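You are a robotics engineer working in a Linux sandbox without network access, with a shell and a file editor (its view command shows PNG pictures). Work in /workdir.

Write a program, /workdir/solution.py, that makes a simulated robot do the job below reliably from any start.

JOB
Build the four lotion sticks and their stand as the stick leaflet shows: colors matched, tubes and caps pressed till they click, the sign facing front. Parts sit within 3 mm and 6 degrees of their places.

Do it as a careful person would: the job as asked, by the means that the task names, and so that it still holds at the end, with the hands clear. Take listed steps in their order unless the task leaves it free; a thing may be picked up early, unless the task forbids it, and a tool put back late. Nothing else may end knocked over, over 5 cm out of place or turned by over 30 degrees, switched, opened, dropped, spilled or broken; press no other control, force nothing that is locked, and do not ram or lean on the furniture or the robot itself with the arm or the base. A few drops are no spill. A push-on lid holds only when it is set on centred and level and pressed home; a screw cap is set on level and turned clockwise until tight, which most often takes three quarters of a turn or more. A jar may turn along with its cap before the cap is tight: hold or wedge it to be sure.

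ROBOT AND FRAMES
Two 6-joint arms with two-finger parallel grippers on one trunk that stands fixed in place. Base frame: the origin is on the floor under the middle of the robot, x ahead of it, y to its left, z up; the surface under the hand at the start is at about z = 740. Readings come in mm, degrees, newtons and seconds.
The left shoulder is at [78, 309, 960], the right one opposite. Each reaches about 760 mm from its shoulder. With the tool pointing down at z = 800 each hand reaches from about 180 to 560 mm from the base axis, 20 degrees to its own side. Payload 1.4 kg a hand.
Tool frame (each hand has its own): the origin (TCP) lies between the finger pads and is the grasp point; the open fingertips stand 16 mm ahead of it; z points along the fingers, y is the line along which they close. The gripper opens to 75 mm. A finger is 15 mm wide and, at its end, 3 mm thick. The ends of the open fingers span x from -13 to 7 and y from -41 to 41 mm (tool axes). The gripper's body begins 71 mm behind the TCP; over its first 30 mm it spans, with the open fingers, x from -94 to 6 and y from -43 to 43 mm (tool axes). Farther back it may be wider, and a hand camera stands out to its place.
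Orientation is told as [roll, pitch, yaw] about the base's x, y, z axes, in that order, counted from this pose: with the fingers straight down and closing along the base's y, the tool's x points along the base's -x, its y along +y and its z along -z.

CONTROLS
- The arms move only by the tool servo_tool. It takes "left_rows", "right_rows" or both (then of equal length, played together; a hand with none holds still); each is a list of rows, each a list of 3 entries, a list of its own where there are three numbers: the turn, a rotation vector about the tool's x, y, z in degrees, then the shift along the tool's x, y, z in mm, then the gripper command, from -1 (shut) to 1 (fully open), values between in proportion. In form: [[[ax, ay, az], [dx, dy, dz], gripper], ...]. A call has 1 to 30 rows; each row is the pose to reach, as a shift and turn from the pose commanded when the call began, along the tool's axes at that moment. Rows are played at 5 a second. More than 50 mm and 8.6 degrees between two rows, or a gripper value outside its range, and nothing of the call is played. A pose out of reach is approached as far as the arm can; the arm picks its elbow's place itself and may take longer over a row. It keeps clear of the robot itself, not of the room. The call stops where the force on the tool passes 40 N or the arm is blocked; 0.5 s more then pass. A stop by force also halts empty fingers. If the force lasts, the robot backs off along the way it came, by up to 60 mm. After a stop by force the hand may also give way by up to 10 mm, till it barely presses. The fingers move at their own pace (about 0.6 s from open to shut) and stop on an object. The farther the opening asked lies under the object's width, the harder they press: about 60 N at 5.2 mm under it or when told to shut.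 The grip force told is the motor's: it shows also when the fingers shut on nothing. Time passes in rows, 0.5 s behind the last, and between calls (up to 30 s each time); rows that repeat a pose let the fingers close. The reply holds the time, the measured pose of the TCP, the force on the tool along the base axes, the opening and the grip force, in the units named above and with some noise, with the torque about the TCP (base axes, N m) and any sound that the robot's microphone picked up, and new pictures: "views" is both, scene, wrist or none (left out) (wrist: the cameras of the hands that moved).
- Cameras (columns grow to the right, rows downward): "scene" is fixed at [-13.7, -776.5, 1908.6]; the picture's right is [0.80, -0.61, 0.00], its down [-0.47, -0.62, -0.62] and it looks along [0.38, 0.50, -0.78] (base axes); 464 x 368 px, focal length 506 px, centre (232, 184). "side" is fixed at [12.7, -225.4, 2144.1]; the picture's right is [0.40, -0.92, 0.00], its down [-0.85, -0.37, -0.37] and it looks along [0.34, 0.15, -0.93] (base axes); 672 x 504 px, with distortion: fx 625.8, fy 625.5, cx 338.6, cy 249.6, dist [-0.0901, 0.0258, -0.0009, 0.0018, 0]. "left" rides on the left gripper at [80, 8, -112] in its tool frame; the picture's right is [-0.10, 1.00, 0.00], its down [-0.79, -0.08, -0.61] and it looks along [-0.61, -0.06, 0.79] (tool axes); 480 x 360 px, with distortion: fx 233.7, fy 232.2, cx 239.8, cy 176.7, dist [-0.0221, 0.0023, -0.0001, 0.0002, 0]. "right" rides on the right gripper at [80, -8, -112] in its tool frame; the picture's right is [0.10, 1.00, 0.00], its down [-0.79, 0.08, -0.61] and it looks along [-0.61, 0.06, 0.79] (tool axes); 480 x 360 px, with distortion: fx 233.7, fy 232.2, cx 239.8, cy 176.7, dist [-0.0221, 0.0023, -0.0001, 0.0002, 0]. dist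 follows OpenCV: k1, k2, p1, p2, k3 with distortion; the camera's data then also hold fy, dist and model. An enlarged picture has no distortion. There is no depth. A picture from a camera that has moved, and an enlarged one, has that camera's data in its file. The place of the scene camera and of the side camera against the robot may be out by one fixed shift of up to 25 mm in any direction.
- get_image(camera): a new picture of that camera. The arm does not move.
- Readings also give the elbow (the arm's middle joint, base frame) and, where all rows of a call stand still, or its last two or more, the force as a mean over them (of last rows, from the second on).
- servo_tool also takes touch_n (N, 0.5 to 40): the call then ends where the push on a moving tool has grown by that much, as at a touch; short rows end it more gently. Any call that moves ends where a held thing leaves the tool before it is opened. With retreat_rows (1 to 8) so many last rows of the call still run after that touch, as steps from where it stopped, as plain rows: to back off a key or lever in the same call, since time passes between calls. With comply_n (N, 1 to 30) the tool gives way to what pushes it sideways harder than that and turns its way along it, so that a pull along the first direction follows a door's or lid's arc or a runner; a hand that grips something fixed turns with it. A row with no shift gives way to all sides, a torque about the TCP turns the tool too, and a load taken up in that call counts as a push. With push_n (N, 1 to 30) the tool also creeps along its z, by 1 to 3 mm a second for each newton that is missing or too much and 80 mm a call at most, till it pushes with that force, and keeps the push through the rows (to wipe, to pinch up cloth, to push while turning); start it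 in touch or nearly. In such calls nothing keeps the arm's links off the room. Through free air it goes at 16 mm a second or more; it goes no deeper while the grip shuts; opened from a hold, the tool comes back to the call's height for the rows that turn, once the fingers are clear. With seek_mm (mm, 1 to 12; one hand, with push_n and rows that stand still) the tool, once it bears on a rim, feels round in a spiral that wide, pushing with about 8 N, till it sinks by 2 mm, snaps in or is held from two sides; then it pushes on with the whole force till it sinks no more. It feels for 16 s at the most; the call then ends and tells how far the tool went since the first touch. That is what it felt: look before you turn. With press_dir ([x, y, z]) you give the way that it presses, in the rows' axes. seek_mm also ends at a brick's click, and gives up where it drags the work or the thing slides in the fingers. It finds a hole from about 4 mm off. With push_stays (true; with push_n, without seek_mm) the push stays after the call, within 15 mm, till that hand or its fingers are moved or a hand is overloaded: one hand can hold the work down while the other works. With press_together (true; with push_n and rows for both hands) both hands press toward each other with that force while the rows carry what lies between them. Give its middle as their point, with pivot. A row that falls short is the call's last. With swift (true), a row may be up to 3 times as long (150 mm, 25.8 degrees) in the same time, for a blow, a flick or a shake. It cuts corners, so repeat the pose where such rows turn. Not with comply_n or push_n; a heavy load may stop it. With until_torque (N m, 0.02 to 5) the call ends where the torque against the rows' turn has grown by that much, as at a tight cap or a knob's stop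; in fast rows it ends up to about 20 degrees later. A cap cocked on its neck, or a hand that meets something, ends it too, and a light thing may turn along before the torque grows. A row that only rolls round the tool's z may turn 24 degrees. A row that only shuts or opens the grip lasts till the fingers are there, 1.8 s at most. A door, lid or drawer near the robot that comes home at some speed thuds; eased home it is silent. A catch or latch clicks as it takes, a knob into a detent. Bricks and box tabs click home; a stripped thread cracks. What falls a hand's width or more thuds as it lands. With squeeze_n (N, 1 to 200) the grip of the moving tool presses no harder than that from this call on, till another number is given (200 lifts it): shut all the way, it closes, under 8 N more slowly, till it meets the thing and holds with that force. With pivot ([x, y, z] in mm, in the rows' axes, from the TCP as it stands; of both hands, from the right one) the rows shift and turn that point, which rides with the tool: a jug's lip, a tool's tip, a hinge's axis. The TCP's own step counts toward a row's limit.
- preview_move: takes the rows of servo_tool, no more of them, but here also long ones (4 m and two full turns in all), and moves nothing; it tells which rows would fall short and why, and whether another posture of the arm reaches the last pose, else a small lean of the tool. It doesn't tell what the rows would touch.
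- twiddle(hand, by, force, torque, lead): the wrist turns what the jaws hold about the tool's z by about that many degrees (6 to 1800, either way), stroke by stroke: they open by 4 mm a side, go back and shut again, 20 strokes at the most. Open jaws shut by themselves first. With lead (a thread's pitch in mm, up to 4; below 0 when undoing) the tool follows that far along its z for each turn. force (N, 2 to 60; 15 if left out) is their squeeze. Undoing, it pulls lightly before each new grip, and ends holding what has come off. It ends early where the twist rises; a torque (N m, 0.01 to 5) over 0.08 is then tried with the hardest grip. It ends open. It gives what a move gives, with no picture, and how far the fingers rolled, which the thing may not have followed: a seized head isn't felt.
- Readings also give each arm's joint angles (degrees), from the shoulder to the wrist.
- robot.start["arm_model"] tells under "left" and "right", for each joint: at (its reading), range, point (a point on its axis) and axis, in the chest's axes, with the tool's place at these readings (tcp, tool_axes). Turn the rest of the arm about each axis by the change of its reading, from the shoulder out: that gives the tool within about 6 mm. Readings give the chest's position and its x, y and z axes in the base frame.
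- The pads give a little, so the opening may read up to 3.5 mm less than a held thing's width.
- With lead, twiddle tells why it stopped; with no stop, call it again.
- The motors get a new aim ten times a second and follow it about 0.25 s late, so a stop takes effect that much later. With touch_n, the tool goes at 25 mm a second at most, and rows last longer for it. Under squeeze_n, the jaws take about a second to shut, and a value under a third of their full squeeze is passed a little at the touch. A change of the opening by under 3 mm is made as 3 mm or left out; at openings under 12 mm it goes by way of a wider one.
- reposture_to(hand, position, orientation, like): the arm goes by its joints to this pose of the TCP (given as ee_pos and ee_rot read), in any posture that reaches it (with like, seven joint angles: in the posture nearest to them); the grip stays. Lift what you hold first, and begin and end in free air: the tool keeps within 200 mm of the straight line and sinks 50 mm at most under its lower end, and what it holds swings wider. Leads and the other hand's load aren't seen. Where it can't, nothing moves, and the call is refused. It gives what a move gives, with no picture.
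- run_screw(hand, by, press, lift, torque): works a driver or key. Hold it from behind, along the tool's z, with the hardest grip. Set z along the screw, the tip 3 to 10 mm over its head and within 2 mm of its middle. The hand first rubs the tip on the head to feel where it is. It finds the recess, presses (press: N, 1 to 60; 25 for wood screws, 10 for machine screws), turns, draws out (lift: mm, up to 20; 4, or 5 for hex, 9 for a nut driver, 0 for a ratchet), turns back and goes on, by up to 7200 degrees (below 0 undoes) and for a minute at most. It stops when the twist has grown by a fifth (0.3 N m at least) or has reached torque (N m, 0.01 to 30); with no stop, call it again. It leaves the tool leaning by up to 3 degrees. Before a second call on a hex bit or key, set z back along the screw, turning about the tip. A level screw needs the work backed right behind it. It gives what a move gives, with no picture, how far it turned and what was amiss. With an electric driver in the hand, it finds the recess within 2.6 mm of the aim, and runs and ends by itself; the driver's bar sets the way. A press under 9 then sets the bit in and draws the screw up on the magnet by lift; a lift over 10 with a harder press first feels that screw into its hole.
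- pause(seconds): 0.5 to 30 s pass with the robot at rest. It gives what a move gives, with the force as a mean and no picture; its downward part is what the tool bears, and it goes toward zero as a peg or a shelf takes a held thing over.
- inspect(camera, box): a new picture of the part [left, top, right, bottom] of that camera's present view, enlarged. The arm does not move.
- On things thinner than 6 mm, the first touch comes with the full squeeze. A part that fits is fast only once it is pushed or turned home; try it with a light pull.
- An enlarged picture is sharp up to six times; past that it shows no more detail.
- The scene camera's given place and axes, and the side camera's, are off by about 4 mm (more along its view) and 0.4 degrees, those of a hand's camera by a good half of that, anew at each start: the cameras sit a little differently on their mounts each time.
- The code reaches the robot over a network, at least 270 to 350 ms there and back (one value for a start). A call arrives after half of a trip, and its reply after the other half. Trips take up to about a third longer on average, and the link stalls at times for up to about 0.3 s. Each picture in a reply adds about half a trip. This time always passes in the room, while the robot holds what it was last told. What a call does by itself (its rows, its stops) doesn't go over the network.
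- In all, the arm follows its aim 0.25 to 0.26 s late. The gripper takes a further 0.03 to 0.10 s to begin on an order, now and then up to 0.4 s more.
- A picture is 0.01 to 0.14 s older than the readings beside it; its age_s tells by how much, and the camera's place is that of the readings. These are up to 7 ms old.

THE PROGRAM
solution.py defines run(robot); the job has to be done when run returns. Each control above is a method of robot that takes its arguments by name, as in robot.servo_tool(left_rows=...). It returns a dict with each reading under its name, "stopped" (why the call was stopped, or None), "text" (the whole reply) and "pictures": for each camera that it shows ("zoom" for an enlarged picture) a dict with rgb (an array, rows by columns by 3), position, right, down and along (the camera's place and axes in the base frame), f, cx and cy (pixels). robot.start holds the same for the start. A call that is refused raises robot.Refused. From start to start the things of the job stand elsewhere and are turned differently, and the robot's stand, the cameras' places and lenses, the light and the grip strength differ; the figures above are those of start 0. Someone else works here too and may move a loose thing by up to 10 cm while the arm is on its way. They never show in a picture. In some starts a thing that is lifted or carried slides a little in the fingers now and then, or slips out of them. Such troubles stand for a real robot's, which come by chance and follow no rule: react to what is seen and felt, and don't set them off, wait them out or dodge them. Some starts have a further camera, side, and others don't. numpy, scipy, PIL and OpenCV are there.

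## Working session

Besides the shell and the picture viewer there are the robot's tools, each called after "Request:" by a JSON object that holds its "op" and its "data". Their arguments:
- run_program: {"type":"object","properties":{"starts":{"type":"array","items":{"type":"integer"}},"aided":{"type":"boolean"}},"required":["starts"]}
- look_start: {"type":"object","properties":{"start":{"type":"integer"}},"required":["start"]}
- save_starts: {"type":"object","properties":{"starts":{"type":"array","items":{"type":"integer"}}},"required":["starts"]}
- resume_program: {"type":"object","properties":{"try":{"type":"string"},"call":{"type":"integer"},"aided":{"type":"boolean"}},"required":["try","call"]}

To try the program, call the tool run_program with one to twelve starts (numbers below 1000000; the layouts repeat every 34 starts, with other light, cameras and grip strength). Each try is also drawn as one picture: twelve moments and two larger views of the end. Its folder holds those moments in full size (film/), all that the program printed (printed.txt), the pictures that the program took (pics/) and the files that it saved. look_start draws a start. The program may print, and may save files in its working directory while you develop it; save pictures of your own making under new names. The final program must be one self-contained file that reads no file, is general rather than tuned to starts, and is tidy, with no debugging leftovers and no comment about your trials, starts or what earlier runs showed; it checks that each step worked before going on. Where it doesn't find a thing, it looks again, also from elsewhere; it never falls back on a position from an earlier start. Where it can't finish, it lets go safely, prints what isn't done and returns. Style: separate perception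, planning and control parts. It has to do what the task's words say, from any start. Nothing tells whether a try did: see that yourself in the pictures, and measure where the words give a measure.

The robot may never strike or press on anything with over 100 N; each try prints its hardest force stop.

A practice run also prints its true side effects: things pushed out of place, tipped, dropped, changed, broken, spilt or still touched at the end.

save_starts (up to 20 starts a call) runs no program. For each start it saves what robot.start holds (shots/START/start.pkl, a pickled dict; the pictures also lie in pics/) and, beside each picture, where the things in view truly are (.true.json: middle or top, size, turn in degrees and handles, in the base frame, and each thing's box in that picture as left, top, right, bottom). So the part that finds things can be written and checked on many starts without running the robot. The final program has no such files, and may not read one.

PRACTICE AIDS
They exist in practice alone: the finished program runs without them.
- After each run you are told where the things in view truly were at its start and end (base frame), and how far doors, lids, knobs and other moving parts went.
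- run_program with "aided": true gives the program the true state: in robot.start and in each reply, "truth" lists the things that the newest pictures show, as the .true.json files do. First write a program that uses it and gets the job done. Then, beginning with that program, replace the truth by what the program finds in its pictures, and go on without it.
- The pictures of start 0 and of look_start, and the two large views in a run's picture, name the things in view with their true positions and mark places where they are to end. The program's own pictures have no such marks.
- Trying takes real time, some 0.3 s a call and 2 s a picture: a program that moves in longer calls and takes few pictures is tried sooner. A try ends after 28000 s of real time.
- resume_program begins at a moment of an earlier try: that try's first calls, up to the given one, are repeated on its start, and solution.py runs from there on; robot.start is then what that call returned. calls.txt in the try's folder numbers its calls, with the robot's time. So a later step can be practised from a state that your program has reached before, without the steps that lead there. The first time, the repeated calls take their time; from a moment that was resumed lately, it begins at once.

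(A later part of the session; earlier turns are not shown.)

```bash
cd /workdir && f(){ awk -v a=$2 -v b=$3 '{n=substr($1,2)+0} n>=a&&n<=b' runs/$1/dev.txt | cut -c1-150; }; f 051_start76 636 645 | grep -v "(1) seen\|  [LR] n="; echo; f 055_start106 726 742 | grep -v "  [LR] n=" | cut -c1-100 | head -50
```

```text
[637 950s]   fit482 fPos:0.92 Sta:0.91 pCap:0.86 pTub:0.00 (8) seen 0.40 [ 0.   0.  -0.1  0.  -0.   0. ] [-0.5  0.3 -0.3  0.   0.1 -0.1]
[637 950s]   fit483 fPos:0.92 Sta:0.91 pCap:0.86 gCap:0.88 (5) seen 0.40 [ 0.   0.  -0.1  0.  -0.   0. ] [-0.5  0.3 -0.3  0.   0.1 -0.1]
[638 950s]   fit484 fPos:0.58 Sta:0.88 pCap:0.77 pTub:0.23 (8) seen 0.50 [-0.1 -0.2 -0.1 -0.   0.   0. ] [ 0.1 -0.2 -0.1  0.   0.   0. ]
[638 950s]   fit485 fPos:0.58 Sta:0.88 pCap:0.77 gCap:0.77 (5) seen 0.50 [-0.1 -0.2 -0.1 -0.   0.   0. ] [ 0.1 -0.2 -0.1  0.   0.   0. ]
[638 950s] dip first post 22 [ 0.1  0.3 15.1] [ 0.   0.1 -0.3] grasp [ 55.2   0.1 108.5] F [-1.1  1.5  0.5]
[640 954s]   fit486 fPos:0.90 Sta:0.93 pCap:0.86 pTub:0.00 (8) seen 0.28 [ 0.  -0.  -0.1  0.  -0.   0. ] [-0.1  0.3  0.1  0.  -0.  -0.1]
[640 954s]   fit487 fPos:0.90 Sta:0.93 pCap:0.86 gCap:0.88 (4) seen 0.28 [ 0.  -0.  -0.1  0.  -0.   0. ] [-0.1  0.3  0.1  0.  -0.  -0.1]
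[641 954s]   fit488 fPos:0.48 Sta:0.89 pCap:0.77 pTub:0.66 (8) seen 0.46 [-0.  -0.1  0.  -0.   0.  -0. ] [ 0.1 -0.3 -0.1 -0.   0.  -0. ]
[641 954s]   fit489 fPos:0.48 Sta:0.89 pCap:0.76 pTub:0.66 (5) seen 0.46 [-0.  -0.1  0.1 -0.   0.  -0. ] [ 0.1 -0.3 -0.1 -0.   0.  -0. ]
[641 954s]   fit490 fPos:0.45 Sta:0.88 pCap:0.77 pTub:0.66 (8) seen 0.44 [ 0.  -0.1  0.  -0.   0.  -0. ] [-14.7  -0.4  -0.7  -0.1   9.4  -0. ]
[641 954s]   fit491 fPos:0.45 Sta:0.88 pCap:0.77 pTub:0.66 (5) seen 0.44 [ 0.  -0.1  0.  -0.   0.  -0. ] [-14.7  -0.4  -0.7  -0.1   9.4  -0. ]
[641 954s]   fit492 fPos:0.48 Sta:0.89 pCap:0.76 pTub:0.66 (8) seen 0.45 [-0.  -0.2  0.  -0.   0.   0. ] [20.9 -0.1 -2.2  0.1 -9.5  0. ]
[641 954s]   fit493 fPos:0.48 Sta:0.89 pCap:0.76 pTub:0.66 (5) seen 0.45 [-0.  -0.2  0.  -0.   0.   0. ] [20.8 -0.1 -2.2  0.1 -9.4  0. ]
[641 954s]   fit494 fPos:0.48 Sta:0.89 pCap:0.76 pTub:0.66 (8) seen 0.45 [ 0.  -0.1  0.  -0.   0.  -0. ] [-16.3  -0.3  -4.3  -0.1   8.5  -0. ]
[641 954s]   fit495 fPos:0.48 Sta:0.90 pCap:0.76 pTub:0.66 (5) seen 0.45 [ 0.  -0.1  0.  -0.   0.  -0. ] [-16.1  -0.3  -4.3  -0.    8.4  -0. ]
[641 954s]   fit496 fPos:0.62 Sta:0.88 pCap:0.77 pTub:0.66 (8) seen 0.42 [ 0.  -0.2  0.  -0.   0.   0. ] [20.2 -0.1 -6.4  0.  -7.4  0. ]
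[641 954s]   fit497 fPos:0.62 Sta:0.88 pCap:0.77 pTub:0.66 (5) seen 0.42 [-0.  -0.2  0.  -0.   0.   0. ] [20.1 -0.1 -6.4  0.  -7.4  0. ]
[641 954s] lower first post 22 [-19.7  -0.5   2.5] [-0.3 12.7 -0.4] grasp [72.4  0.1 98.1] F [ 0. -1.  1.]
[643 959s]   fit498 fPos:0.26 Sta:0.67 pCap:0.87 pTub:0.00 (8) seen 0.47 [-0.2  0.  -0.2 -0.  -0.1 -0. ] [-6.2 -0.   3.2 -0.1  1.7  0.1]
[643 959s]   fit499 fPos:0.26 Sta:0.67 pCap:0.87 gCap:0.87 (4) seen 0.47 [-0.2  0.  -0.2 -0.  -0.1 -0. ] [-6.2 -0.   3.2 -0.1  1.7  0.1]
[643 959s]   fit500 fPos:0.05 Sta:0.68 pCap:0.87 pTub:0.00 (8) seen 0.69 [-0.2  0.  -0.2  0.  -0.1  0. ] [-38.8  -0.2  -8.7  -0.1  27.3  -0.1]
[643 959s]   fit501 fPos:0.05 Sta:0.68 pCap:0.87 gCap:0.87 (4) seen 0.69 [-0.2  0.  -0.2  0.  -0.1  0. ] [-38.8  -0.2  -8.7  -0.1  27.3  -0.1]
[643 959s]   fit502 fPos:0.05 Sta:0.68 pCap:0.87 pTub:0.00 (8) seen 0.62 [-0.3  0.1 -0.2  0.  -0.1 -0. ] [-45.2  -0.4 -13.7  -0.1  30.8  -0.2]
[643 959s]   fit503 fPos:0.05 Sta:0.68 pCap:0.87 gCap:0.87 (4) seen 0.62 [-0.3  0.1 -0.2  0.  -0.1 -0. ] [-45.2  -0.4 -13.7  -0.1  30.8  -0.2]
[643 959s]   fit504 fPos:0.93 Sta:0.93 pCap:0.87 pTub:0.00 (8) seen 0.27 [-0.2 -0.  -0.2  0.  -0.1  0. ] [-5.7  0.3  1.8 -0.  -0.4 -0.2]
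[643 959s]   fit505 fPos:0.93 Sta:0.93 pCap:0.87 gCap:0.87 (4) seen 0.27 [-0.2 -0.  -0.2  0.  -0.1  0. ] [-5.7  0.3  1.8 -0.  -0.4 -0.2]
[644 959s]   fit506 fPos:0.53 Sta:0.89 pCap:0.77 pTub:0.66 (8) seen 0.45 [-0.8 -0.3 -0.1 -0.1 -0.2 -0.1] [ 0.1 -0.4 -0.   0.   0.  -0.1]
[644 959s]   fit507 fPos:0.52 Sta:0.90 pCap:0.77 pTub:0.66 (6) seen 0.45 [-0.8 -0.3 -0.1 -0.1 -0.2 -0.1] [ 0.1 -0.5 -0.   0.   0.  -0.1]
[644 959s] press first post 22 [-0.8 -0.1 -0.6] [-0.1  3.4 -1.2] grasp [ 59.3   0.4 105.6] F [-2.9  0.2  6.8]

[727 1030s]   fit656 sPos:0.94 Sta:0.95 bCap:0.89 bTub:0.13 (7) seen 0.44 [ 0.4  0.5  0.   0.1 -0.  
[727 1030s]   fit657 sPos:0.94 Sta:0.95 bCap:0.89 oCap:0.86 (4) seen 0.44 [ 0.3  0.5  0.   0.1 -0.  
[728 1030s]   fit658 sPos:0.50 (1) seen 0.71 [-0.  -0.   0.2  0.   0.  -0. ] [ 0.1 -0.1 -0.3  0.  -0
[728 1030s]   fit659 sPos:0.47 (1) seen 0.65 [-0.1 -0.   0.   0.   0.  -0. ] [ 0.1 -0.  -0.1  0.   0
[728 1030s]   fit660 sPos:0.60 (1) seen 0.65 [-0.  -0.   0.2  0.   0.  -0. ] [ 0.2 -0.1 -0.4  0.  -0
[728 1030s]   fit661 sPos:0.48 (1) seen 0.64 [-0.1 -0.   0.1  0.   0.  -0. ] [ 0.1 -0.  -0.2  0.   0
[728 1030s]   fit662 sPos:0.46 (1) seen 0.63 [-0.1 -0.   0.1  0.   0.  -0. ] [ 0.1 -0.  -0.2  0.   0
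[728 1030s]   fit663 sPos:0.50 Sta:0.93 bCap:0.83 bTub:0.00 (6) seen 0.70 [-0.1  0.2 -0.   0.  -0.1 
[728 1030s]   fit664 sPos:0.50 Sta:0.93 bCap:0.83 oCap:0.81 (4) seen 0.70 [-0.1  0.2  0.1  0.  -0.1 
[728 1030s] aim second post 22 [ 1.2 -1.6 22.8] [-0.3 -0.2 -0.1] grasp [ 15.4   0.8 125.4] F [-0.8 -
[730 1034s]   fit665 sPos:0.85 Sta:0.94 bCap:0.89 bTub:0.19 (7) seen 0.45 [ 0.1  0.3  0.1 -0.  -0.  
[730 1034s]   fit666 sPos:0.85 Sta:0.94 bCap:0.89 oCap:0.85 (4) seen 0.45 [ 0.1  0.3  0.1  0.  -0.  
[731 1034s]   fit667 sPos:0.50 (1) seen 0.67 [-0.  -0.1  0.2  0.   0.  -0. ] [ 0.2 -0.1 -0.4 -0.  -0
[731 1034s]   fit668 sPos:0.47 (1) seen 0.63 [-0.1 -0.   0.1  0.   0.  -0. ] [ 0.1 -0.  -0.2 -0.   0
[731 1034s]   fit669 sPos:0.61 (1) seen 0.63 [-0.1 -0.   0.2  0.   0.  -0. ] [ 0.2 -0.1 -0.3 -0.  -0
[731 1034s]   fit670 sPos:0.48 (1) seen 0.62 [-0.1 -0.   0.1  0.   0.  -0. ] [ 0.1 -0.  -0.2 -0.   0
[731 1034s]   fit671 sPos:0.45 (1) seen 0.61 [-0.1 -0.   0.   0.   0.  -0. ] [ 0.1 -0.  -0.1 -0.   0
[731 1034s]   fit672 sPos:0.50 Sta:0.91 bCap:0.83 bTub:0.00 (6) seen 0.67 [-0.  -0.1 -0.2 -0.  -0.  
[731 1034s]   fit673 sPos:0.50 Sta:0.91 bCap:0.83 oCap:0.82 (4) seen 0.67 [-0.  -0.1 -0.2 -0.   0.  
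[731 1034s]   fit674 sPos:0.50 Sta:0.91 bCap:0.83 bTub:0.00 (6) seen 0.65 [-0.  -0.  -0.4 -0.  -0.  
[731 1034s]   fit675 sPos:0.50 Sta:0.91 bCap:0.83 oCap:0.83 (4) seen 0.65 [-0.  -0.1 -0.4 -0.  -0.  
[731 1034s]   fit676 sPos:0.35 Sta:0.76 bCap:0.83 bTub:0.00 (6) seen 0.82 [ 0.2 -0.3 -0.4 -0.  -0.  
[731 1034s]   fit677 sPos:0.35 Sta:0.75 bCap:0.83 oCap:0.83 (4) seen 0.82 [ 0.2 -0.3 -0.4 -0.  -0.  
[731 1034s]   fit678 sPos:0.38 Sta:0.76 bCap:0.83 bTub:0.00 (6) seen 0.83 [-0.  -0.  -0.4 -0.  -0.  
[731 1034s]   fit679 sPos:0.38 Sta:0.75 bCap:0.83 oCap:0.83 (4) seen 0.83 [-0.  -0.1 -0.4 -0.  -0.  
[731 1034s]   fit680 sPos:0.50 Sta:0.93 bCap:0.83 bTub:0.00 (6) seen 0.39 [ 0.3 -0.4 -0.4 -0.  -0.  
[731 1034s]   fit681 sPos:0.47 Sta:0.93 bCap:0.83 oCap:0.83 (4) seen 0.39 [ 0.3 -0.4 -0.3 -0.  -0.  
[731 1034s]   fit682 sPos:0.62 Sta:0.91 bCap:0.83 bTub:0.00 (6) seen 0.69 [ 0.1 -0.1 -0.4 -0.  -0.  
[731 1034s]   fit683 sPos:0.62 Sta:0.91 bCap:0.83 oCap:0.83 (4) seen 0.69 [ 0.1 -0.2 -0.3 -0.  -0.  
[731 1034s] aim second post 22 [ 4.2 -0.3  6.9] [ 0.  -1.9  0.1] grasp [ 13.3   1.  139.6] F [-0.4  
[733 1039s]   fit684 sPos:0.86 Sta:0.95 bCap:0.88 bTub:0.16 (7) seen 0.49 [-0.8  0.   0.2  0.1  0.  
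[733 1039s]   fit685 sPos:0.86 Sta:0.95 bCap:0.88 oCap:0.85 (4) seen 0.49 [-0.8  0.   0.2  0.1  0.  
[734 1039s]   fit686 sPos:0.62 (1) seen 0.80 [-0.5 -0.2  1.3 -0.   0.3 -0.1] [ 0.7 -0.3 -1.4  0.1 -0
[734 1039s]   fit687 sPos:0.48 (1) seen 0.81 [-0.8 -0.   0.5 -0.   0.1 -0.1] [ 0.1 -0.1 -0.6  0.1  0
[734 1039s]   fit688 sPos:0.51 (1) seen 0.71 [-0.7  0.   0.3 -0.   0.1 -0.1] [ 0.   0.  -0.4  0.1  0
[734 1039s]   fit689 sPos:0.51 (1) seen 0.71 [-0.7 -0.   0.3 -0.   0.  -0.1] [ 0.1 -0.  -0.5  0.   0
[734 1039s]   fit690 sPos:0.50 (1) seen 0.70 [-0.6 -0.   0.3 -0.   0.  -0.1] [ 0.1 -0.  -0.4  0.   0
[734 1039s]   fit691 sPos:0.58 Sta:0.94 bCap:0.77 oCap:0.74 (5) seen 0.77 [-1.8  1.8  1.3  0.3  0.2 
[734 1039s] aim second post 22 [-3.4 -1.7 28.3] [-0.3  1.5  0.1] grasp [ 15.8   0.6 137.1] F [-0.5 -
[736 1043s]   fit692 sPos:0.68 Sta:0.94 bCap:0.89 bTub:0.21 (7) seen 0.51 [-0.   0.1 -0.1 -0.1  0.  
[736 1043s]   fit693 sPos:0.68 Sta:0.94 bCap:0.89 oCap:0.86 (4) seen 0.51 [-0.   0.1 -0.1 -0.1  0.  
[737 1043s]   fit694 sPos:0.57 Sta:0.94 bCap:0.84 bTub:0.00 (6) seen 0.70 [-0.9  0.2 -2.3  0.  -0.2 
[737 1043s]   fit695 sPos:0.58 Sta:0.94 bCap:0.84 oCap:0.79 (4) seen 0.70 [-0.9  0.1 -2.2  0.1 -0.2 
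[737 1043s] aim second post 22 [-0.5  0.8 18.6] [0.1 0.2 0. ] grasp [ 16.2   0.6 137.1] F [2.  2.2 0
[739 1046s]   fit696 sPos:0.84 Sta:0.94 bCap:0.88 bTub:0.30 (7) seen 0.38 [ 0.   0.2 -0.1 -0.   0.  
[739 1046s]   fit697 sPos:0.84 Sta:0.94 bCap:0.88 oCap:0.86 (4) seen 0.38 [ 0.   0.1 -0.1 -0.   0.  
[740 1046s]   fit698 sPos:0.56 Sta:0.93 bCap:0.84 bTub:0.00 (6) seen 0.65 [-0.2  0.3 -0.7  0.  -0.1 
[740 1046s]   fit699 sPos:0.55 Sta:0.93 bCap:0.84 oCap:0.79 (4) seen 0.65 [-0.2  0.2 -0.6  0.1 -0.  
[740 1046s] dip second post 22 [-0.4  0.9 15.8] [0.2 0.2 0.1] grasp [ 16.4   0.7 137.2] F [-0.2  0.1
[742 1049s]   fit700 sPos:0.82 Sta:0.95 bCap:0.88 bTub:0.27 (7) seen 0.34 [ 0.1  0.1 -0.1 -0.   0.  
```

```bash
cd /workdir && wc -l src/*.py && cat src/35_world.py
```

```text
   102 src/10_geometry.py
    80 src/15_kinematics.py
   270 src/20_shapes.py
   178 src/30_vision.py
    88 src/32_search.py
   330 src/35_world.py
   165 src/40_planning.py
   249 src/42_handling.py
   150 src/50_control.py
   178 src/55_looking.py
   365 src/60_building.py
  2155 total


# ======================================================================================
# Perception 3: where the things are, and where the hands truly are
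# ======================================================================================

# Spreads of a pose (x, y, z and the turns about them) for a thing that has just been ...
SPOTTED = (25, 25, 0.2, 0.2, 0.2, 8)
SHIFTED = (4, 4, 0.1, 0.1, 0.1, 2)
SWIVELLED = (4, 4, 0.1, 0.1, 0.1, 5)
SLID_ALONG = (7, 7, 0.6, 0.2, 0.2, 5)
TOUCHED = (0.6, 0.6, 0.05, 0.05, 0.05, 0.3)
SEATED = (0.7, 0.7, 1.5, 1.2, 1.2, 2)
UPRIGHT = (0.3, 0.3, 0.2, 0.1, 0.1, 1)
ROCKED = (0.3, 0.3, 0.1, 0.7, 0.7, 0)
NUDGED = (1.5, 1.5, 3, 3, 3, 2)
GRIPPED = (2, 0.15, 2, 0.4, 3, 0.4)
CARRIED = (1, 0.03, 1, 0.1, 1.5, 0.1)
SLID = (4, 0.1, 6, 0.3, 10, 0.3)


class Belief:
    """The covariance of one Kalman filter over the errors of both arms and the places of all things."""

    def __init__(self):
        self.covariance = np.zeros((0, 0))

    def allot(self, spread):
        block = slice(len(self.covariance), len(self.covariance) + len(spread))
        self.covariance = block_diag(self.covariance, np.diag(np.square(spread)))
        return block

    def forget(self, block, keep=0.0):
        self.covariance[block] *= keep
        self.covariance[:, block] *= keep

    def loosen(self, block, root):
        self.covariance[block, block] += root @ root.T

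    def widen(self, block, slopes):
        """Slopes by a block of the state as slopes by the whole state."""
        whole = np.zeros((len(slopes), len(self.covariance)))
        whole[:, block] = slopes
        return whole

    def learn(self, slopes, before, values, after):
        """The step of the state once slopes @ state, of covariance `before`, is found to be `values`."""
        gain = np.linalg.solve(before, slopes @ self.covariance).T
        self.covariance += gain @ (after - before) @ gain.T
        self.covariance = (self.covariance + self.covariance.T) / 2
        return gain @ values


class Thing:
    """`place` is a thing's pose on its carrier, which is an arm, the stand, or None for the table."""

    def __init__(self, name, kind, shape, material, belief, colour=None):
        self.name, self.kind, self.colour = name, kind, colour
        self.shapes = shape, shape.above(HOLDER_HEIGHT) if kind == "post" else shape
        self.material, self.belief = MATERIAL[material], belief
        self.block = belief.allot(SPOTTED)
        self.carrier = self.place = self.last_seen = None
        self.built = False

    @property
    def shape(self):
        """As long as a post stands in its holder, its foot doesn't show."""
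        return self.shapes[self.carrier is None]

    @property
    def known(self):
        return self.place is not None and (not isinstance(self.carrier, Thing) or self.carrier.known)

    @property
    def pose(self):
        return self.carrier.pose @ self.place if self.carrier else self.place

    @property
    def middle(self):
        return apply(self.pose, self.shape.middle)

    @property
    def skin(self):
        return apply(self.pose, self.shape.skin)

    def put(self, pose, spread, carrier=None):
        self.carrier, self.place = carrier, inverse(carrier.pose) @ pose if carrier else pose
        self.belief.forget(self.block)
        self.loosen(spread)

    def lose(self):
        self.last_seen = self.pose if self.known else self.last_seen
        self.carrier = self.place = None
        self.built = False

    def loosen(self, spread):
        """Allows for a further move; a held thing turns about the pads, any other about its foot."""
        arm = self.place[:3, 3] - PAD if isinstance(self.carrier, Arm) else np.zeros(3)
        self.belief.loosen(self.block, lever(arm) * spread)

    def slopes(self):
        """How the thing shifts and turns with the filter's state."""
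        if not self.carrier:
            return self.belief.widen(self.block, np.eye(6))
        frame = self.carrier.pose
        return (self.belief.widen(self.block, block_diag(frame[:3, :3], frame[:3, :3]))
                + lever(self.pose[:3, 3] - frame[:3, 3]) @ self.carrier.slopes())


class Arm:
    """An arm's readings, their errors, and from both the tool's true `pose`.

    The errors are those of the joints, of the arm's foot, a drift that changes as the arm moves,
    and the camera's seat.
    """

    BENT, FOOT, DRIFT, SEAT = slice(0, 6), slice(6, 9), slice(9, 15), slice(15, 21)
    SPREAD = np.repeat([1.5, 2.5, 12, 1.0, 0.25, 1.8, 0.2], 3)
    BACKLASH = np.repeat([0.3, 0.06], 3)

    def __init__(self, name, start, picture, belief):
        self.name, self.belief = name, belief
        self.side = 1 if name == "left" else -1
        chest = shift(start["chest position"])
        chest[:3, :3] = Rotation.from_matrix(np.array(start["chest axes"]).T).as_matrix()
        self.chain = Chain(start["arm_model"][name], chest)
        self.errors = np.zeros(len(self.SPREAD))
        self.block = belief.allot(self.SPREAD)
        self.angles = self.held = None
        self.gain = np.ones(3)
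        self.read(start)
        self.lens = View(picture)
        self.mount = inverse(self.reading) @ self.lens.pose

    def read(self, reply):
        self.reading = shift(reply[f"{self.name}_ee_pos"]) @ DOWN
        angles = Rotation.from_euler("xyz", reply[f"{self.name}_ee_rot"], degrees=True)
        self.reading[:3, :3] = angles.as_matrix() @ self.reading[:3, :3]
        self.opening = reply[f"{self.name}_gripper_width"]
        told = np.array(reply[f"{self.name}_joint angles"], float)[JOINTS]
        exact = self.chain.refine(self.reading, told)
        before, self.angles = self.angles, told if exact is None else exact
        if before is not None:
            keep = np.exp(-length(self.angles - before) / 60)
            self.errors[self.DRIFT] *= keep
            drift = slice(self.block.start + self.DRIFT.start, self.block.start + self.DRIFT.stop)
            self.belief.forget(drift, keep)
            self.belief.loosen(drift, np.diag(self.SPREAD[self.DRIFT] * np.sqrt(1 - keep ** 2) + self.BACKLASH))
        self.pose = self.pose_at(self.angles)

    def correct(self, step):
        self.errors += step
        self.pose = self.pose_at(self.angles)

    def pose_at(self, angles):
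        bent = self.chain.forward(angles + self.errors[self.BENT])[0]
        return nudge(shift(self.errors[self.FOOT]) @ bent, self.errors[self.DRIFT])

    def angles_for(self, pose, near=None):
        goal = shift(-self.errors[self.FOOT]) @ nudge(pose, -self.errors[self.DRIFT])
        if near is None:
            return self.chain.solve(goal, self.errors[self.BENT])
        return self.chain.refine(goal, near, self.errors[self.BENT])

    @property
    def camera(self):
        return self.pose @ nudge(self.mount, self.errors[self.SEAT])

    def slopes(self):
        """How the tool shifts and turns with the filter's state."""
        joints = self.chain.jacobian(self.angles + self.errors[self.BENT], self.pose[:3, 3] - self.errors[self.FOOT])
        return self.belief.widen(self.block, np.hstack([joints, np.eye(6)[:, :3], np.eye(6), np.zeros((6, 6))]))

    def camera_slopes(self):
        seat = np.hstack([np.zeros((6, self.SEAT.start)), block_diag(self.pose[:3, :3], self.pose[:3, :3])])
        return lever(self.camera[:3, 3] - self.pose[:3, 3]) @ self.slopes() + self.belief.widen(self.block, seat)

    @property
    def hand(self):
        return hand_shape(round(self.opening)), self.pose


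class World:
    def __init__(self, start, pictures):
        self.belief = Belief()
        self.arms = [Arm(name, start, pictures[name], self.belief) for name in ("left", "right")]
        self.left_start = self.arms[0].pose[:3, 3]
        self.things = []
        self.stand = self.add("stand", "stand", stand_shape(), "wood")
        self.trays = [self.add(f"{arm.name} tray", "tray", tray_shape(), "tray") for arm in self.arms]
        self.parts = {kind: [self.add(f"{colour} {kind}", kind, make(colour), shade + colour, colour)
                             for colour in COLOURS]
                      for kind, make, shade in (("dial", dial_shape, ""), ("tube", tube_shape, ""),
                                                ("refill", refill_shape, "pale "), ("cap", cap_shape, ""))}
        self.parts["post"] = [self.add(f"{order} post", "post", post_shape(), "wood") for order in ("first", "second")]
        self.parts["sign"] = [self.add("sign", "sign", sign_shape(), "wood")]

    def add(self, name, kind, shape, material, colour=None):
        self.things.append(Thing(name, kind, shape, material, self.belief, colour))
        return self.things[-1]

    def known(self):
        return [thing for thing in self.things if thing.known]

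    def other(self, arm):
        return self.arms[arm is self.arms[0]]

    @property
    def wall(self):
        """How near the wall on the left can be: beyond the tray, and beyond where the hand stood at first."""
        tray = self.trays[0]
        return max(440, self.left_start[1] + 55, tray.skin[:, 1].max() + 60 if tray.known else 0)

    def floor(self, point):
        """The height of the tray or table under a point."""
        for tray in self.trays:
            if not tray.known or tray.shape.gap(apply(inverse(tray.pose), [(*point[:2], TABLE_Z + 2)]))[0] < 0:
                return TRAY_Z
        return TABLE_Z

    def in_the_way(self, camera, but=()):
        """Everything that can hide things from a camera, in that camera's axes."""
        bodies = [arm.hand for arm in self.arms]
        bodies += [(thing.shape, thing.pose) for thing in self.known() if thing not in but and thing.kind != "tray"]
        return [(shape, inverse(camera) @ pose) for shape, pose in bodies]

    def neighbours(self, arm, view, target, most=7):
        """The stand and the parts nearest to a thing, as far as a picture shows them."""
        back = inverse(arm.camera)
        things = [thing for thing in self.known() if thing is not target and thing.kind != "tray"
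                  and not (thing.built and thing.kind == "refill") and 30 < apply(back, thing.middle)[2] < 500
                  and view.shows(view.pixels(apply(back, thing.skin))).mean() > (0.05 if thing is self.stand else 0.3)]
        return sorted(things, key=lambda thing: (thing is not self.stand, length(thing.middle - target.middle)))[:most]

    def match(self, arm, view, things):
        """Fits the things and the camera to a picture, led by the first thing; learns nothing yet."""
        camera, poses = arm.camera, [thing.pose for thing in things]
        slopes = np.vstack([arm.camera_slopes()] + [thing.slopes() for thing in things])
        noise = [model_noise(thing.shape, thing.middle - camera[:3, 3]) for thing in things]
        before = slopes @ self.belief.covariance @ slopes.T + block_diag(CAMERA_NOISE, *noise)

        def layers_of(values):
            back = inverse(nudge(camera, values[:6]))
            return [Layer(view, thing.shape, back @ nudge(pose, step), back[:3, 2])
                    for thing, pose, step in zip(things, poses, values[6:].reshape(-1, 6))]

        return Match(things, slopes, before, align_shapes(layers_of, before, self.in_the_way(camera, things)))

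    def accept(self, match):
        step = self.belief.learn(match.slopes, match.before, match.fit.values, match.fit.covariance)
        for arm in self.arms:
            arm.correct(step[arm.block])
        for thing in self.known():
            thing.place = nudge(thing.place, step[thing.block])

    def compare(self, arm, view, part, moves, margin):
        """Long edges fit even when a part is moved or turned along them, so such places are compared."""
        places, fits = [part.place] + [part.place @ move for move in moves], []
        for place in places:
            part.place = place
            fits.append(self.match(arm, view, [part]).fit)
        scores = [fit.support[0] * (fit.seen[0] > 0.9 * fits[0].seen[0]) for fit in fits]
        if max(scores) > max(scores[0] + margin, FITS):
            part.place = places[np.argmax(scores)]
            part.loosen(SLID if part.carrier in self.arms else SWIVELLED)
        else:
            part.place = places[0]

    def measure(self, arm, view, target):
        """Refines a thing, its neighbours and the arm's errors from a picture.

        Returns the things that were seen, or none if that thing isn't at or near its place.
        A held part counts as having slid only if that fits clearly better.
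        """
        if target.kind == "sign" and target.carrier is not self.stand:
            self.compare(arm, view, target, [shift(X * by) for by in (-12, 12, -24, 24, -36, 36)], 0.05)
        elif target.kind == "post" and target.carrier is None:
            self.compare(arm, view, target, [turn(Z * by) for by in (-15, 15, -30, 30)], 0.08)
        elif target.kind == "post" and target.carrier is arm and target.pose[2, 3] > TABLE_Z + STAND_TOP + 5:
            self.compare(arm, view, target, [shift(-Z * by) for by in (7, 14, 21, 28)], 0.14)
        covariance, place, held = self.belief.covariance.copy(), target.place, target.carrier in self.arms
        needed = FITS
        for attempt, swung in enumerate((0, 0, 10, -10, 20, -20) if held else (0, 0)):
            if attempt == 1:
                target.loosen(SLID if held else NUDGED if target.carrier else SHIFTED)
            target.place = nudge(place, np.r_[0, 0, 0, Y * swung], PAD)
            match = self.match(arm, view, [target] + self.neighbours(arm, view, target))
            if match.fit.seen[0] < HIDDEN:
                break
            good = [target] + [thing for thing, support in zip(match.things[1:], match.fit.support[1:]) if support > FITS]
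            if len(good) < len(match.things):
                match = self.match(arm, view, good)
            if match.fit.support[0] > needed:
                self.accept(match)
                return good
            if held and attempt == 0:
                needed = max(FITS + 0.1, match.fit.support[0] + 0.12)
        self.belief.covariance, target.place = covariance, place
        return []


Match = namedtuple("Match", "things slopes before fit")
FITS, HIDDEN = 0.5, 0.05
CAMERA_NOISE = np.diag(np.repeat([0.1, 0.04], 3) ** 2)


def model_noise(shape, sight):
    """The covariance of what a fit gets wrong because the model isn't quite the thing."""
    return block_diag(0.1 ** 2 * np.eye(3) + 0.003 ** 2 * np.outer(sight, sight),
                      np.degrees(0.15 / shape.radius) ** 2 * np.eye(3))


def align_shapes(layers_of, covariance, hidden_by):
    """Like fit_shapes, but first slides the picture of the first shape as far as it may be off."""
    def pixel(values):
        layer = layers_of(values)[0]
        return layer.view.pixels(apply(layer.pose, layer.shape.middle))

    start = np.zeros(len(covariance))
    centre = pixel(start)
    slopes = np.zeros((2, len(start)))
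    slopes[:, :12] = np.stack([(pixel(0.01 * step) - centre) / 0.01 for step in np.eye(len(start))[:12]], 1)
    spread = slopes @ covariance @ slopes.T + np.eye(2)
    span = min(3 * np.sqrt(np.linalg.eigvalsh(spread)[-1]), 90)
    while span > 5:
        first, *others = layers_of(start)
        offset, _ = slide(*first, hidden_by + [(other.shape, other.pose) for other in others], span)
        start = start + covariance @ slopes.T @ np.linalg.solve(spread, offset)
        span /= 6
    return fit_shapes(layers_of, covariance, hidden_by, 10, start)
```

```bash
cd /workdir && cat src/55_looking.py
```

```text
# ======================================================================================
# Control 2: looking for things
# ======================================================================================


def on_table(point, margin):
    return 150 - margin < point[0] < 700 + margin and -680 - margin < point[1] < 560 + margin


def white_balance(arm, view):
    """The gains that give the mat in front of the robot its usual colour."""
    spots = [(x, y, TABLE_Z) for x in range(190, 380, 8) for y in range(-500, 460, 8)]
    spots = apply(inverse(arm.camera), spots)
    eye = arm.mount[:3, 3]
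    free = view.shows(view.pixels(spots)) & ~arm.hand[0].hides(apply(arm.mount, spots), eye, 3)
    return np.divide(MATERIALS["mat"][0], np.median(view.sample(view.pixels(spots[free])[None])[0], axis=0) + 1)


def upright_rests(thing):
    yaws = {"stand": range(0, 360, 6), "tray": range(-120, -59, 4), "sign": range(0, 360, 6), "post": range(0, 90, 15)}
    return [standing(0, 0, TABLE_Z if thing.kind in ("stand", "tray") else TRAY_Z, yaw)
            for yaw in yaws.get(thing.kind, [0 if thing.last_seen is None else yaw_of(thing.last_seen)])]


class Scout:
    """Finds and measures things with the hands' cameras."""

    def __init__(self, driver):
        self.driver, self.world = driver, driver.world

    def look(self, arm, things, points=None, margin=10.0):
        """Measures things anew in one enlarged picture of them, or of the points; returns what was seen."""
        view = self.driver.picture(arm, np.vstack([t.skin for t in things]) if points is None else points, margin)
        seen = []
        for thing in things:
            if thing not in seen:
                seen += self.world.measure(arm, view, thing)
        return seen

    def go_to_see(self, arm, points, but=(), across=None):
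        """Takes a hand to where its camera sees the points; False if there is no such place."""
        for tool in itertools.islice(vantages(self.world, arm, points, but, across), 8):
            try:
                self.driver.travel(arm, tool, WIDEST)
                return True
            except NoWay:
                continue
        return False

    def free_arms(self, point):
        return sorted((arm for arm in self.world.arms if not arm.held), key=lambda arm: length(arm.chain.foot - point))

    def confirm(self, thing, eyes=(), test=lambda: True):
        """Whether a thing is about where it is thought to be and passes a test.

        The hands `eyes` look from where they are; if that leaves a doubt, the free ones look from elsewhere.
        """
        if thing in [seen for arm in eyes for seen in self.look(arm, [thing], margin=20)] and test():
            return True
        edgewise = thing.pose[:3, 0] if thing.kind == "sign" else None
        for arm in self.free_arms(thing.middle):
            self.driver.park(self.world.other(arm))
            if (self.go_to_see(arm, thing.skin, [thing], edgewise) and thing in self.look(arm, [thing], margin=20)
                    and test()):
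                return True
        return False

    def guesses(self, arm, view, thing, allowed=on_table):
        others = [other for other in self.world.known() if other is not thing and other.kind != "tray"]
        found = search(view, arm.camera, thing.shape, thing.material, upright_rests(thing), allowed,
                       self.world.in_the_way(arm.camera, [thing]),
                       [other.skin for other in others if other.material == thing.material])
        if thing.kind not in ("stand", "tray"):
            found = [(score, shift(Z * (self.world.floor(pose[:3, 3]) - TRAY_Z)) @ pose) for score, pose in found]
        return [(score, pose) for score, pose in found if thing.kind == "tray"
                or all(gap_between((thing.shape, pose), (other.shape, other.pose)) > -4 for other in others)]

    def best_match(self, arm, view, thing, poses, spread):
        """Puts a thing at the pose that fits a picture best, and returns that match."""
        matches = []
        for pose in poses:
            thing.put(pose, spread)
            matches.append((pose, self.world.match(arm, view, [thing])))
        thing.place, match = max(matches, key=lambda pair: pair[1].fit.support[0] * np.sqrt(pair[1].fit.seen[0]))
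        return match

    def find(self, arm, view, thing, allowed=on_table):
        """Looks for a thing in a picture and checks the best guesses in enlarged ones."""
        world, tried = self.world, []
        for score, pose in self.guesses(arm, view, thing, allowed):
            near = apply(pose, thing.shape.middle)
            if score < 0.2 or len(tried) == 3:
                break
            if any(length(near - other) < 20 for other in tried):
                continue
            tried.append(near)
            close = self.driver.picture(arm, apply(pose, thing.shape.skin), 20)
            guesses = self.guesses(arm, close, thing, lambda point, margin: length((point - near)[:2]) < 30 + margin)
            match = self.best_match(arm, close, thing, [pose] + [guess for _, guess in guesses[:4]], SPOTTED)
            if match.fit.support[0] > 0.6 and match.fit.seen[0] > 0.6:
                if thing.kind == "tray":
                    pose = nudge(thing.pose, match.fit.values[6:])
                    pose = arm.camera @ inverse(nudge(arm.camera, match.fit.values[:6])) @ pose
                    thing.place = standing(*pose[:2, 3], TABLE_Z, yaw_of(pose))
                else:
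                    world.accept(match)
                if thing.kind != "post" or self.find_slot(arm, thing):
                    return True
            thing.place = None
        return False

    def find_slot(self, arm, post):
        """Turns a post's model so that its slot is where a picture of its top shows it; False if none does."""
        view = self.driver.picture(arm, post.skin[post.shape.skin[:, 2] > 100], 6)
        if post not in self.world.measure(arm, view, post):
            return False
        places = [place for _, place in turned(post.place, 90)]
        shades = [slot_shade(view, inverse(arm.camera) @ pose) for _, pose in turned(post.pose, 90)]
        darkest, second = sorted(shades)[:2]
        if darkest < 0.7 * second:
            post.place = places[np.argmin(shades)]
        return darkest < 0.7 * second

    def survey(self):
        """Looks for whatever isn't known from a few high places."""
        world, driver = self.world, self.driver
        for arm, tray in zip(world.arms, world.trays):
            kinds = ("dial", "tube", "post") if arm.side > 0 else ("cap", "refill", "sign")
            wanted = [world.stand, tray] + [part for kind in kinds for part in world.parts[kind]]
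            middle = 320 * arm.side - 50
            for place, heading, tilt in (((370, 90 * arm.side - 50, 1020), -15 * arm.side, 14),
                                         ((350, middle, 1030), 0, 10), ((420, middle, 1060), 0, 30),
                                         ((420, middle + 70, 1060), 0, 30), ((420, middle - 70, 1060), 0, 30)):
                driver.travel(arm, tool_pose(place, heading, tilt))
                view = driver.picture(arm)
                if world.stand.known:
                    world.measure(arm, view, world.stand)
                for thing in wanted:
                    if not thing.known and (thing is world.stand or place[1] * arm.side > 150):
                        self.find(arm, view, thing, lambda p, m: on_table(p, m) and (
                            thing.kind != "tray" or p[1] * arm.side > 0))
                if all(thing.known for thing in wanted):
                    break
            driver.park(arm)
        for tube in world.parts["tube"]:
            if tube.known and world.trays[0].known:
                tube.place = standing(*tube.place[:3, 3], yaw_of(world.trays[0].pose))

    def balance_colours(self):
        for arm in self.world.arms:
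            self.driver.travel(arm, tool_pose((300, 300 * arm.side, 1000), 0), WIDEST)
            arm.gain = white_balance(arm, self.driver.picture(arm))

    def locate(self, thing):
        """Finds a thing that isn't known: first from here, then round where it was last seen, then all over."""
        world, driver = self.world, self.driver
        if thing.known:
            return
        hints = [] if thing.last_seen is None else [apply(thing.last_seen, thing.shape.middle)]
        if any(self.seek(arm, thing) for spot in hints for arm in self.free_arms(spot)[:1]):
            return
        for spot in hints * 2 + [(x, y) for x in (520, 300) for y in (-50, 250, -350)]:
            area = np.array([(spot[0] + x, spot[1] + y, TABLE_Z + 20)
                             for x, y in itertools.product(range(-100, 101, 50), repeat=2)])
            for arm in self.free_arms(area[12]):
                if length((arm.chain.foot - area[12])[:2]) < 720:
                    driver.park(world.other(arm))
                    if self.go_to_see(arm, area, across=area[12] - arm.camera[:3, 3]) and self.seek(arm, thing):
                        return
        raise Failed(f"the {thing.name} is nowhere to be seen")

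    def seek(self, arm, thing):
        view = self.driver.picture(arm)
        if self.world.stand.known:
            self.world.measure(arm, view, self.world.stand)
        return self.find(arm, view, thing)
```

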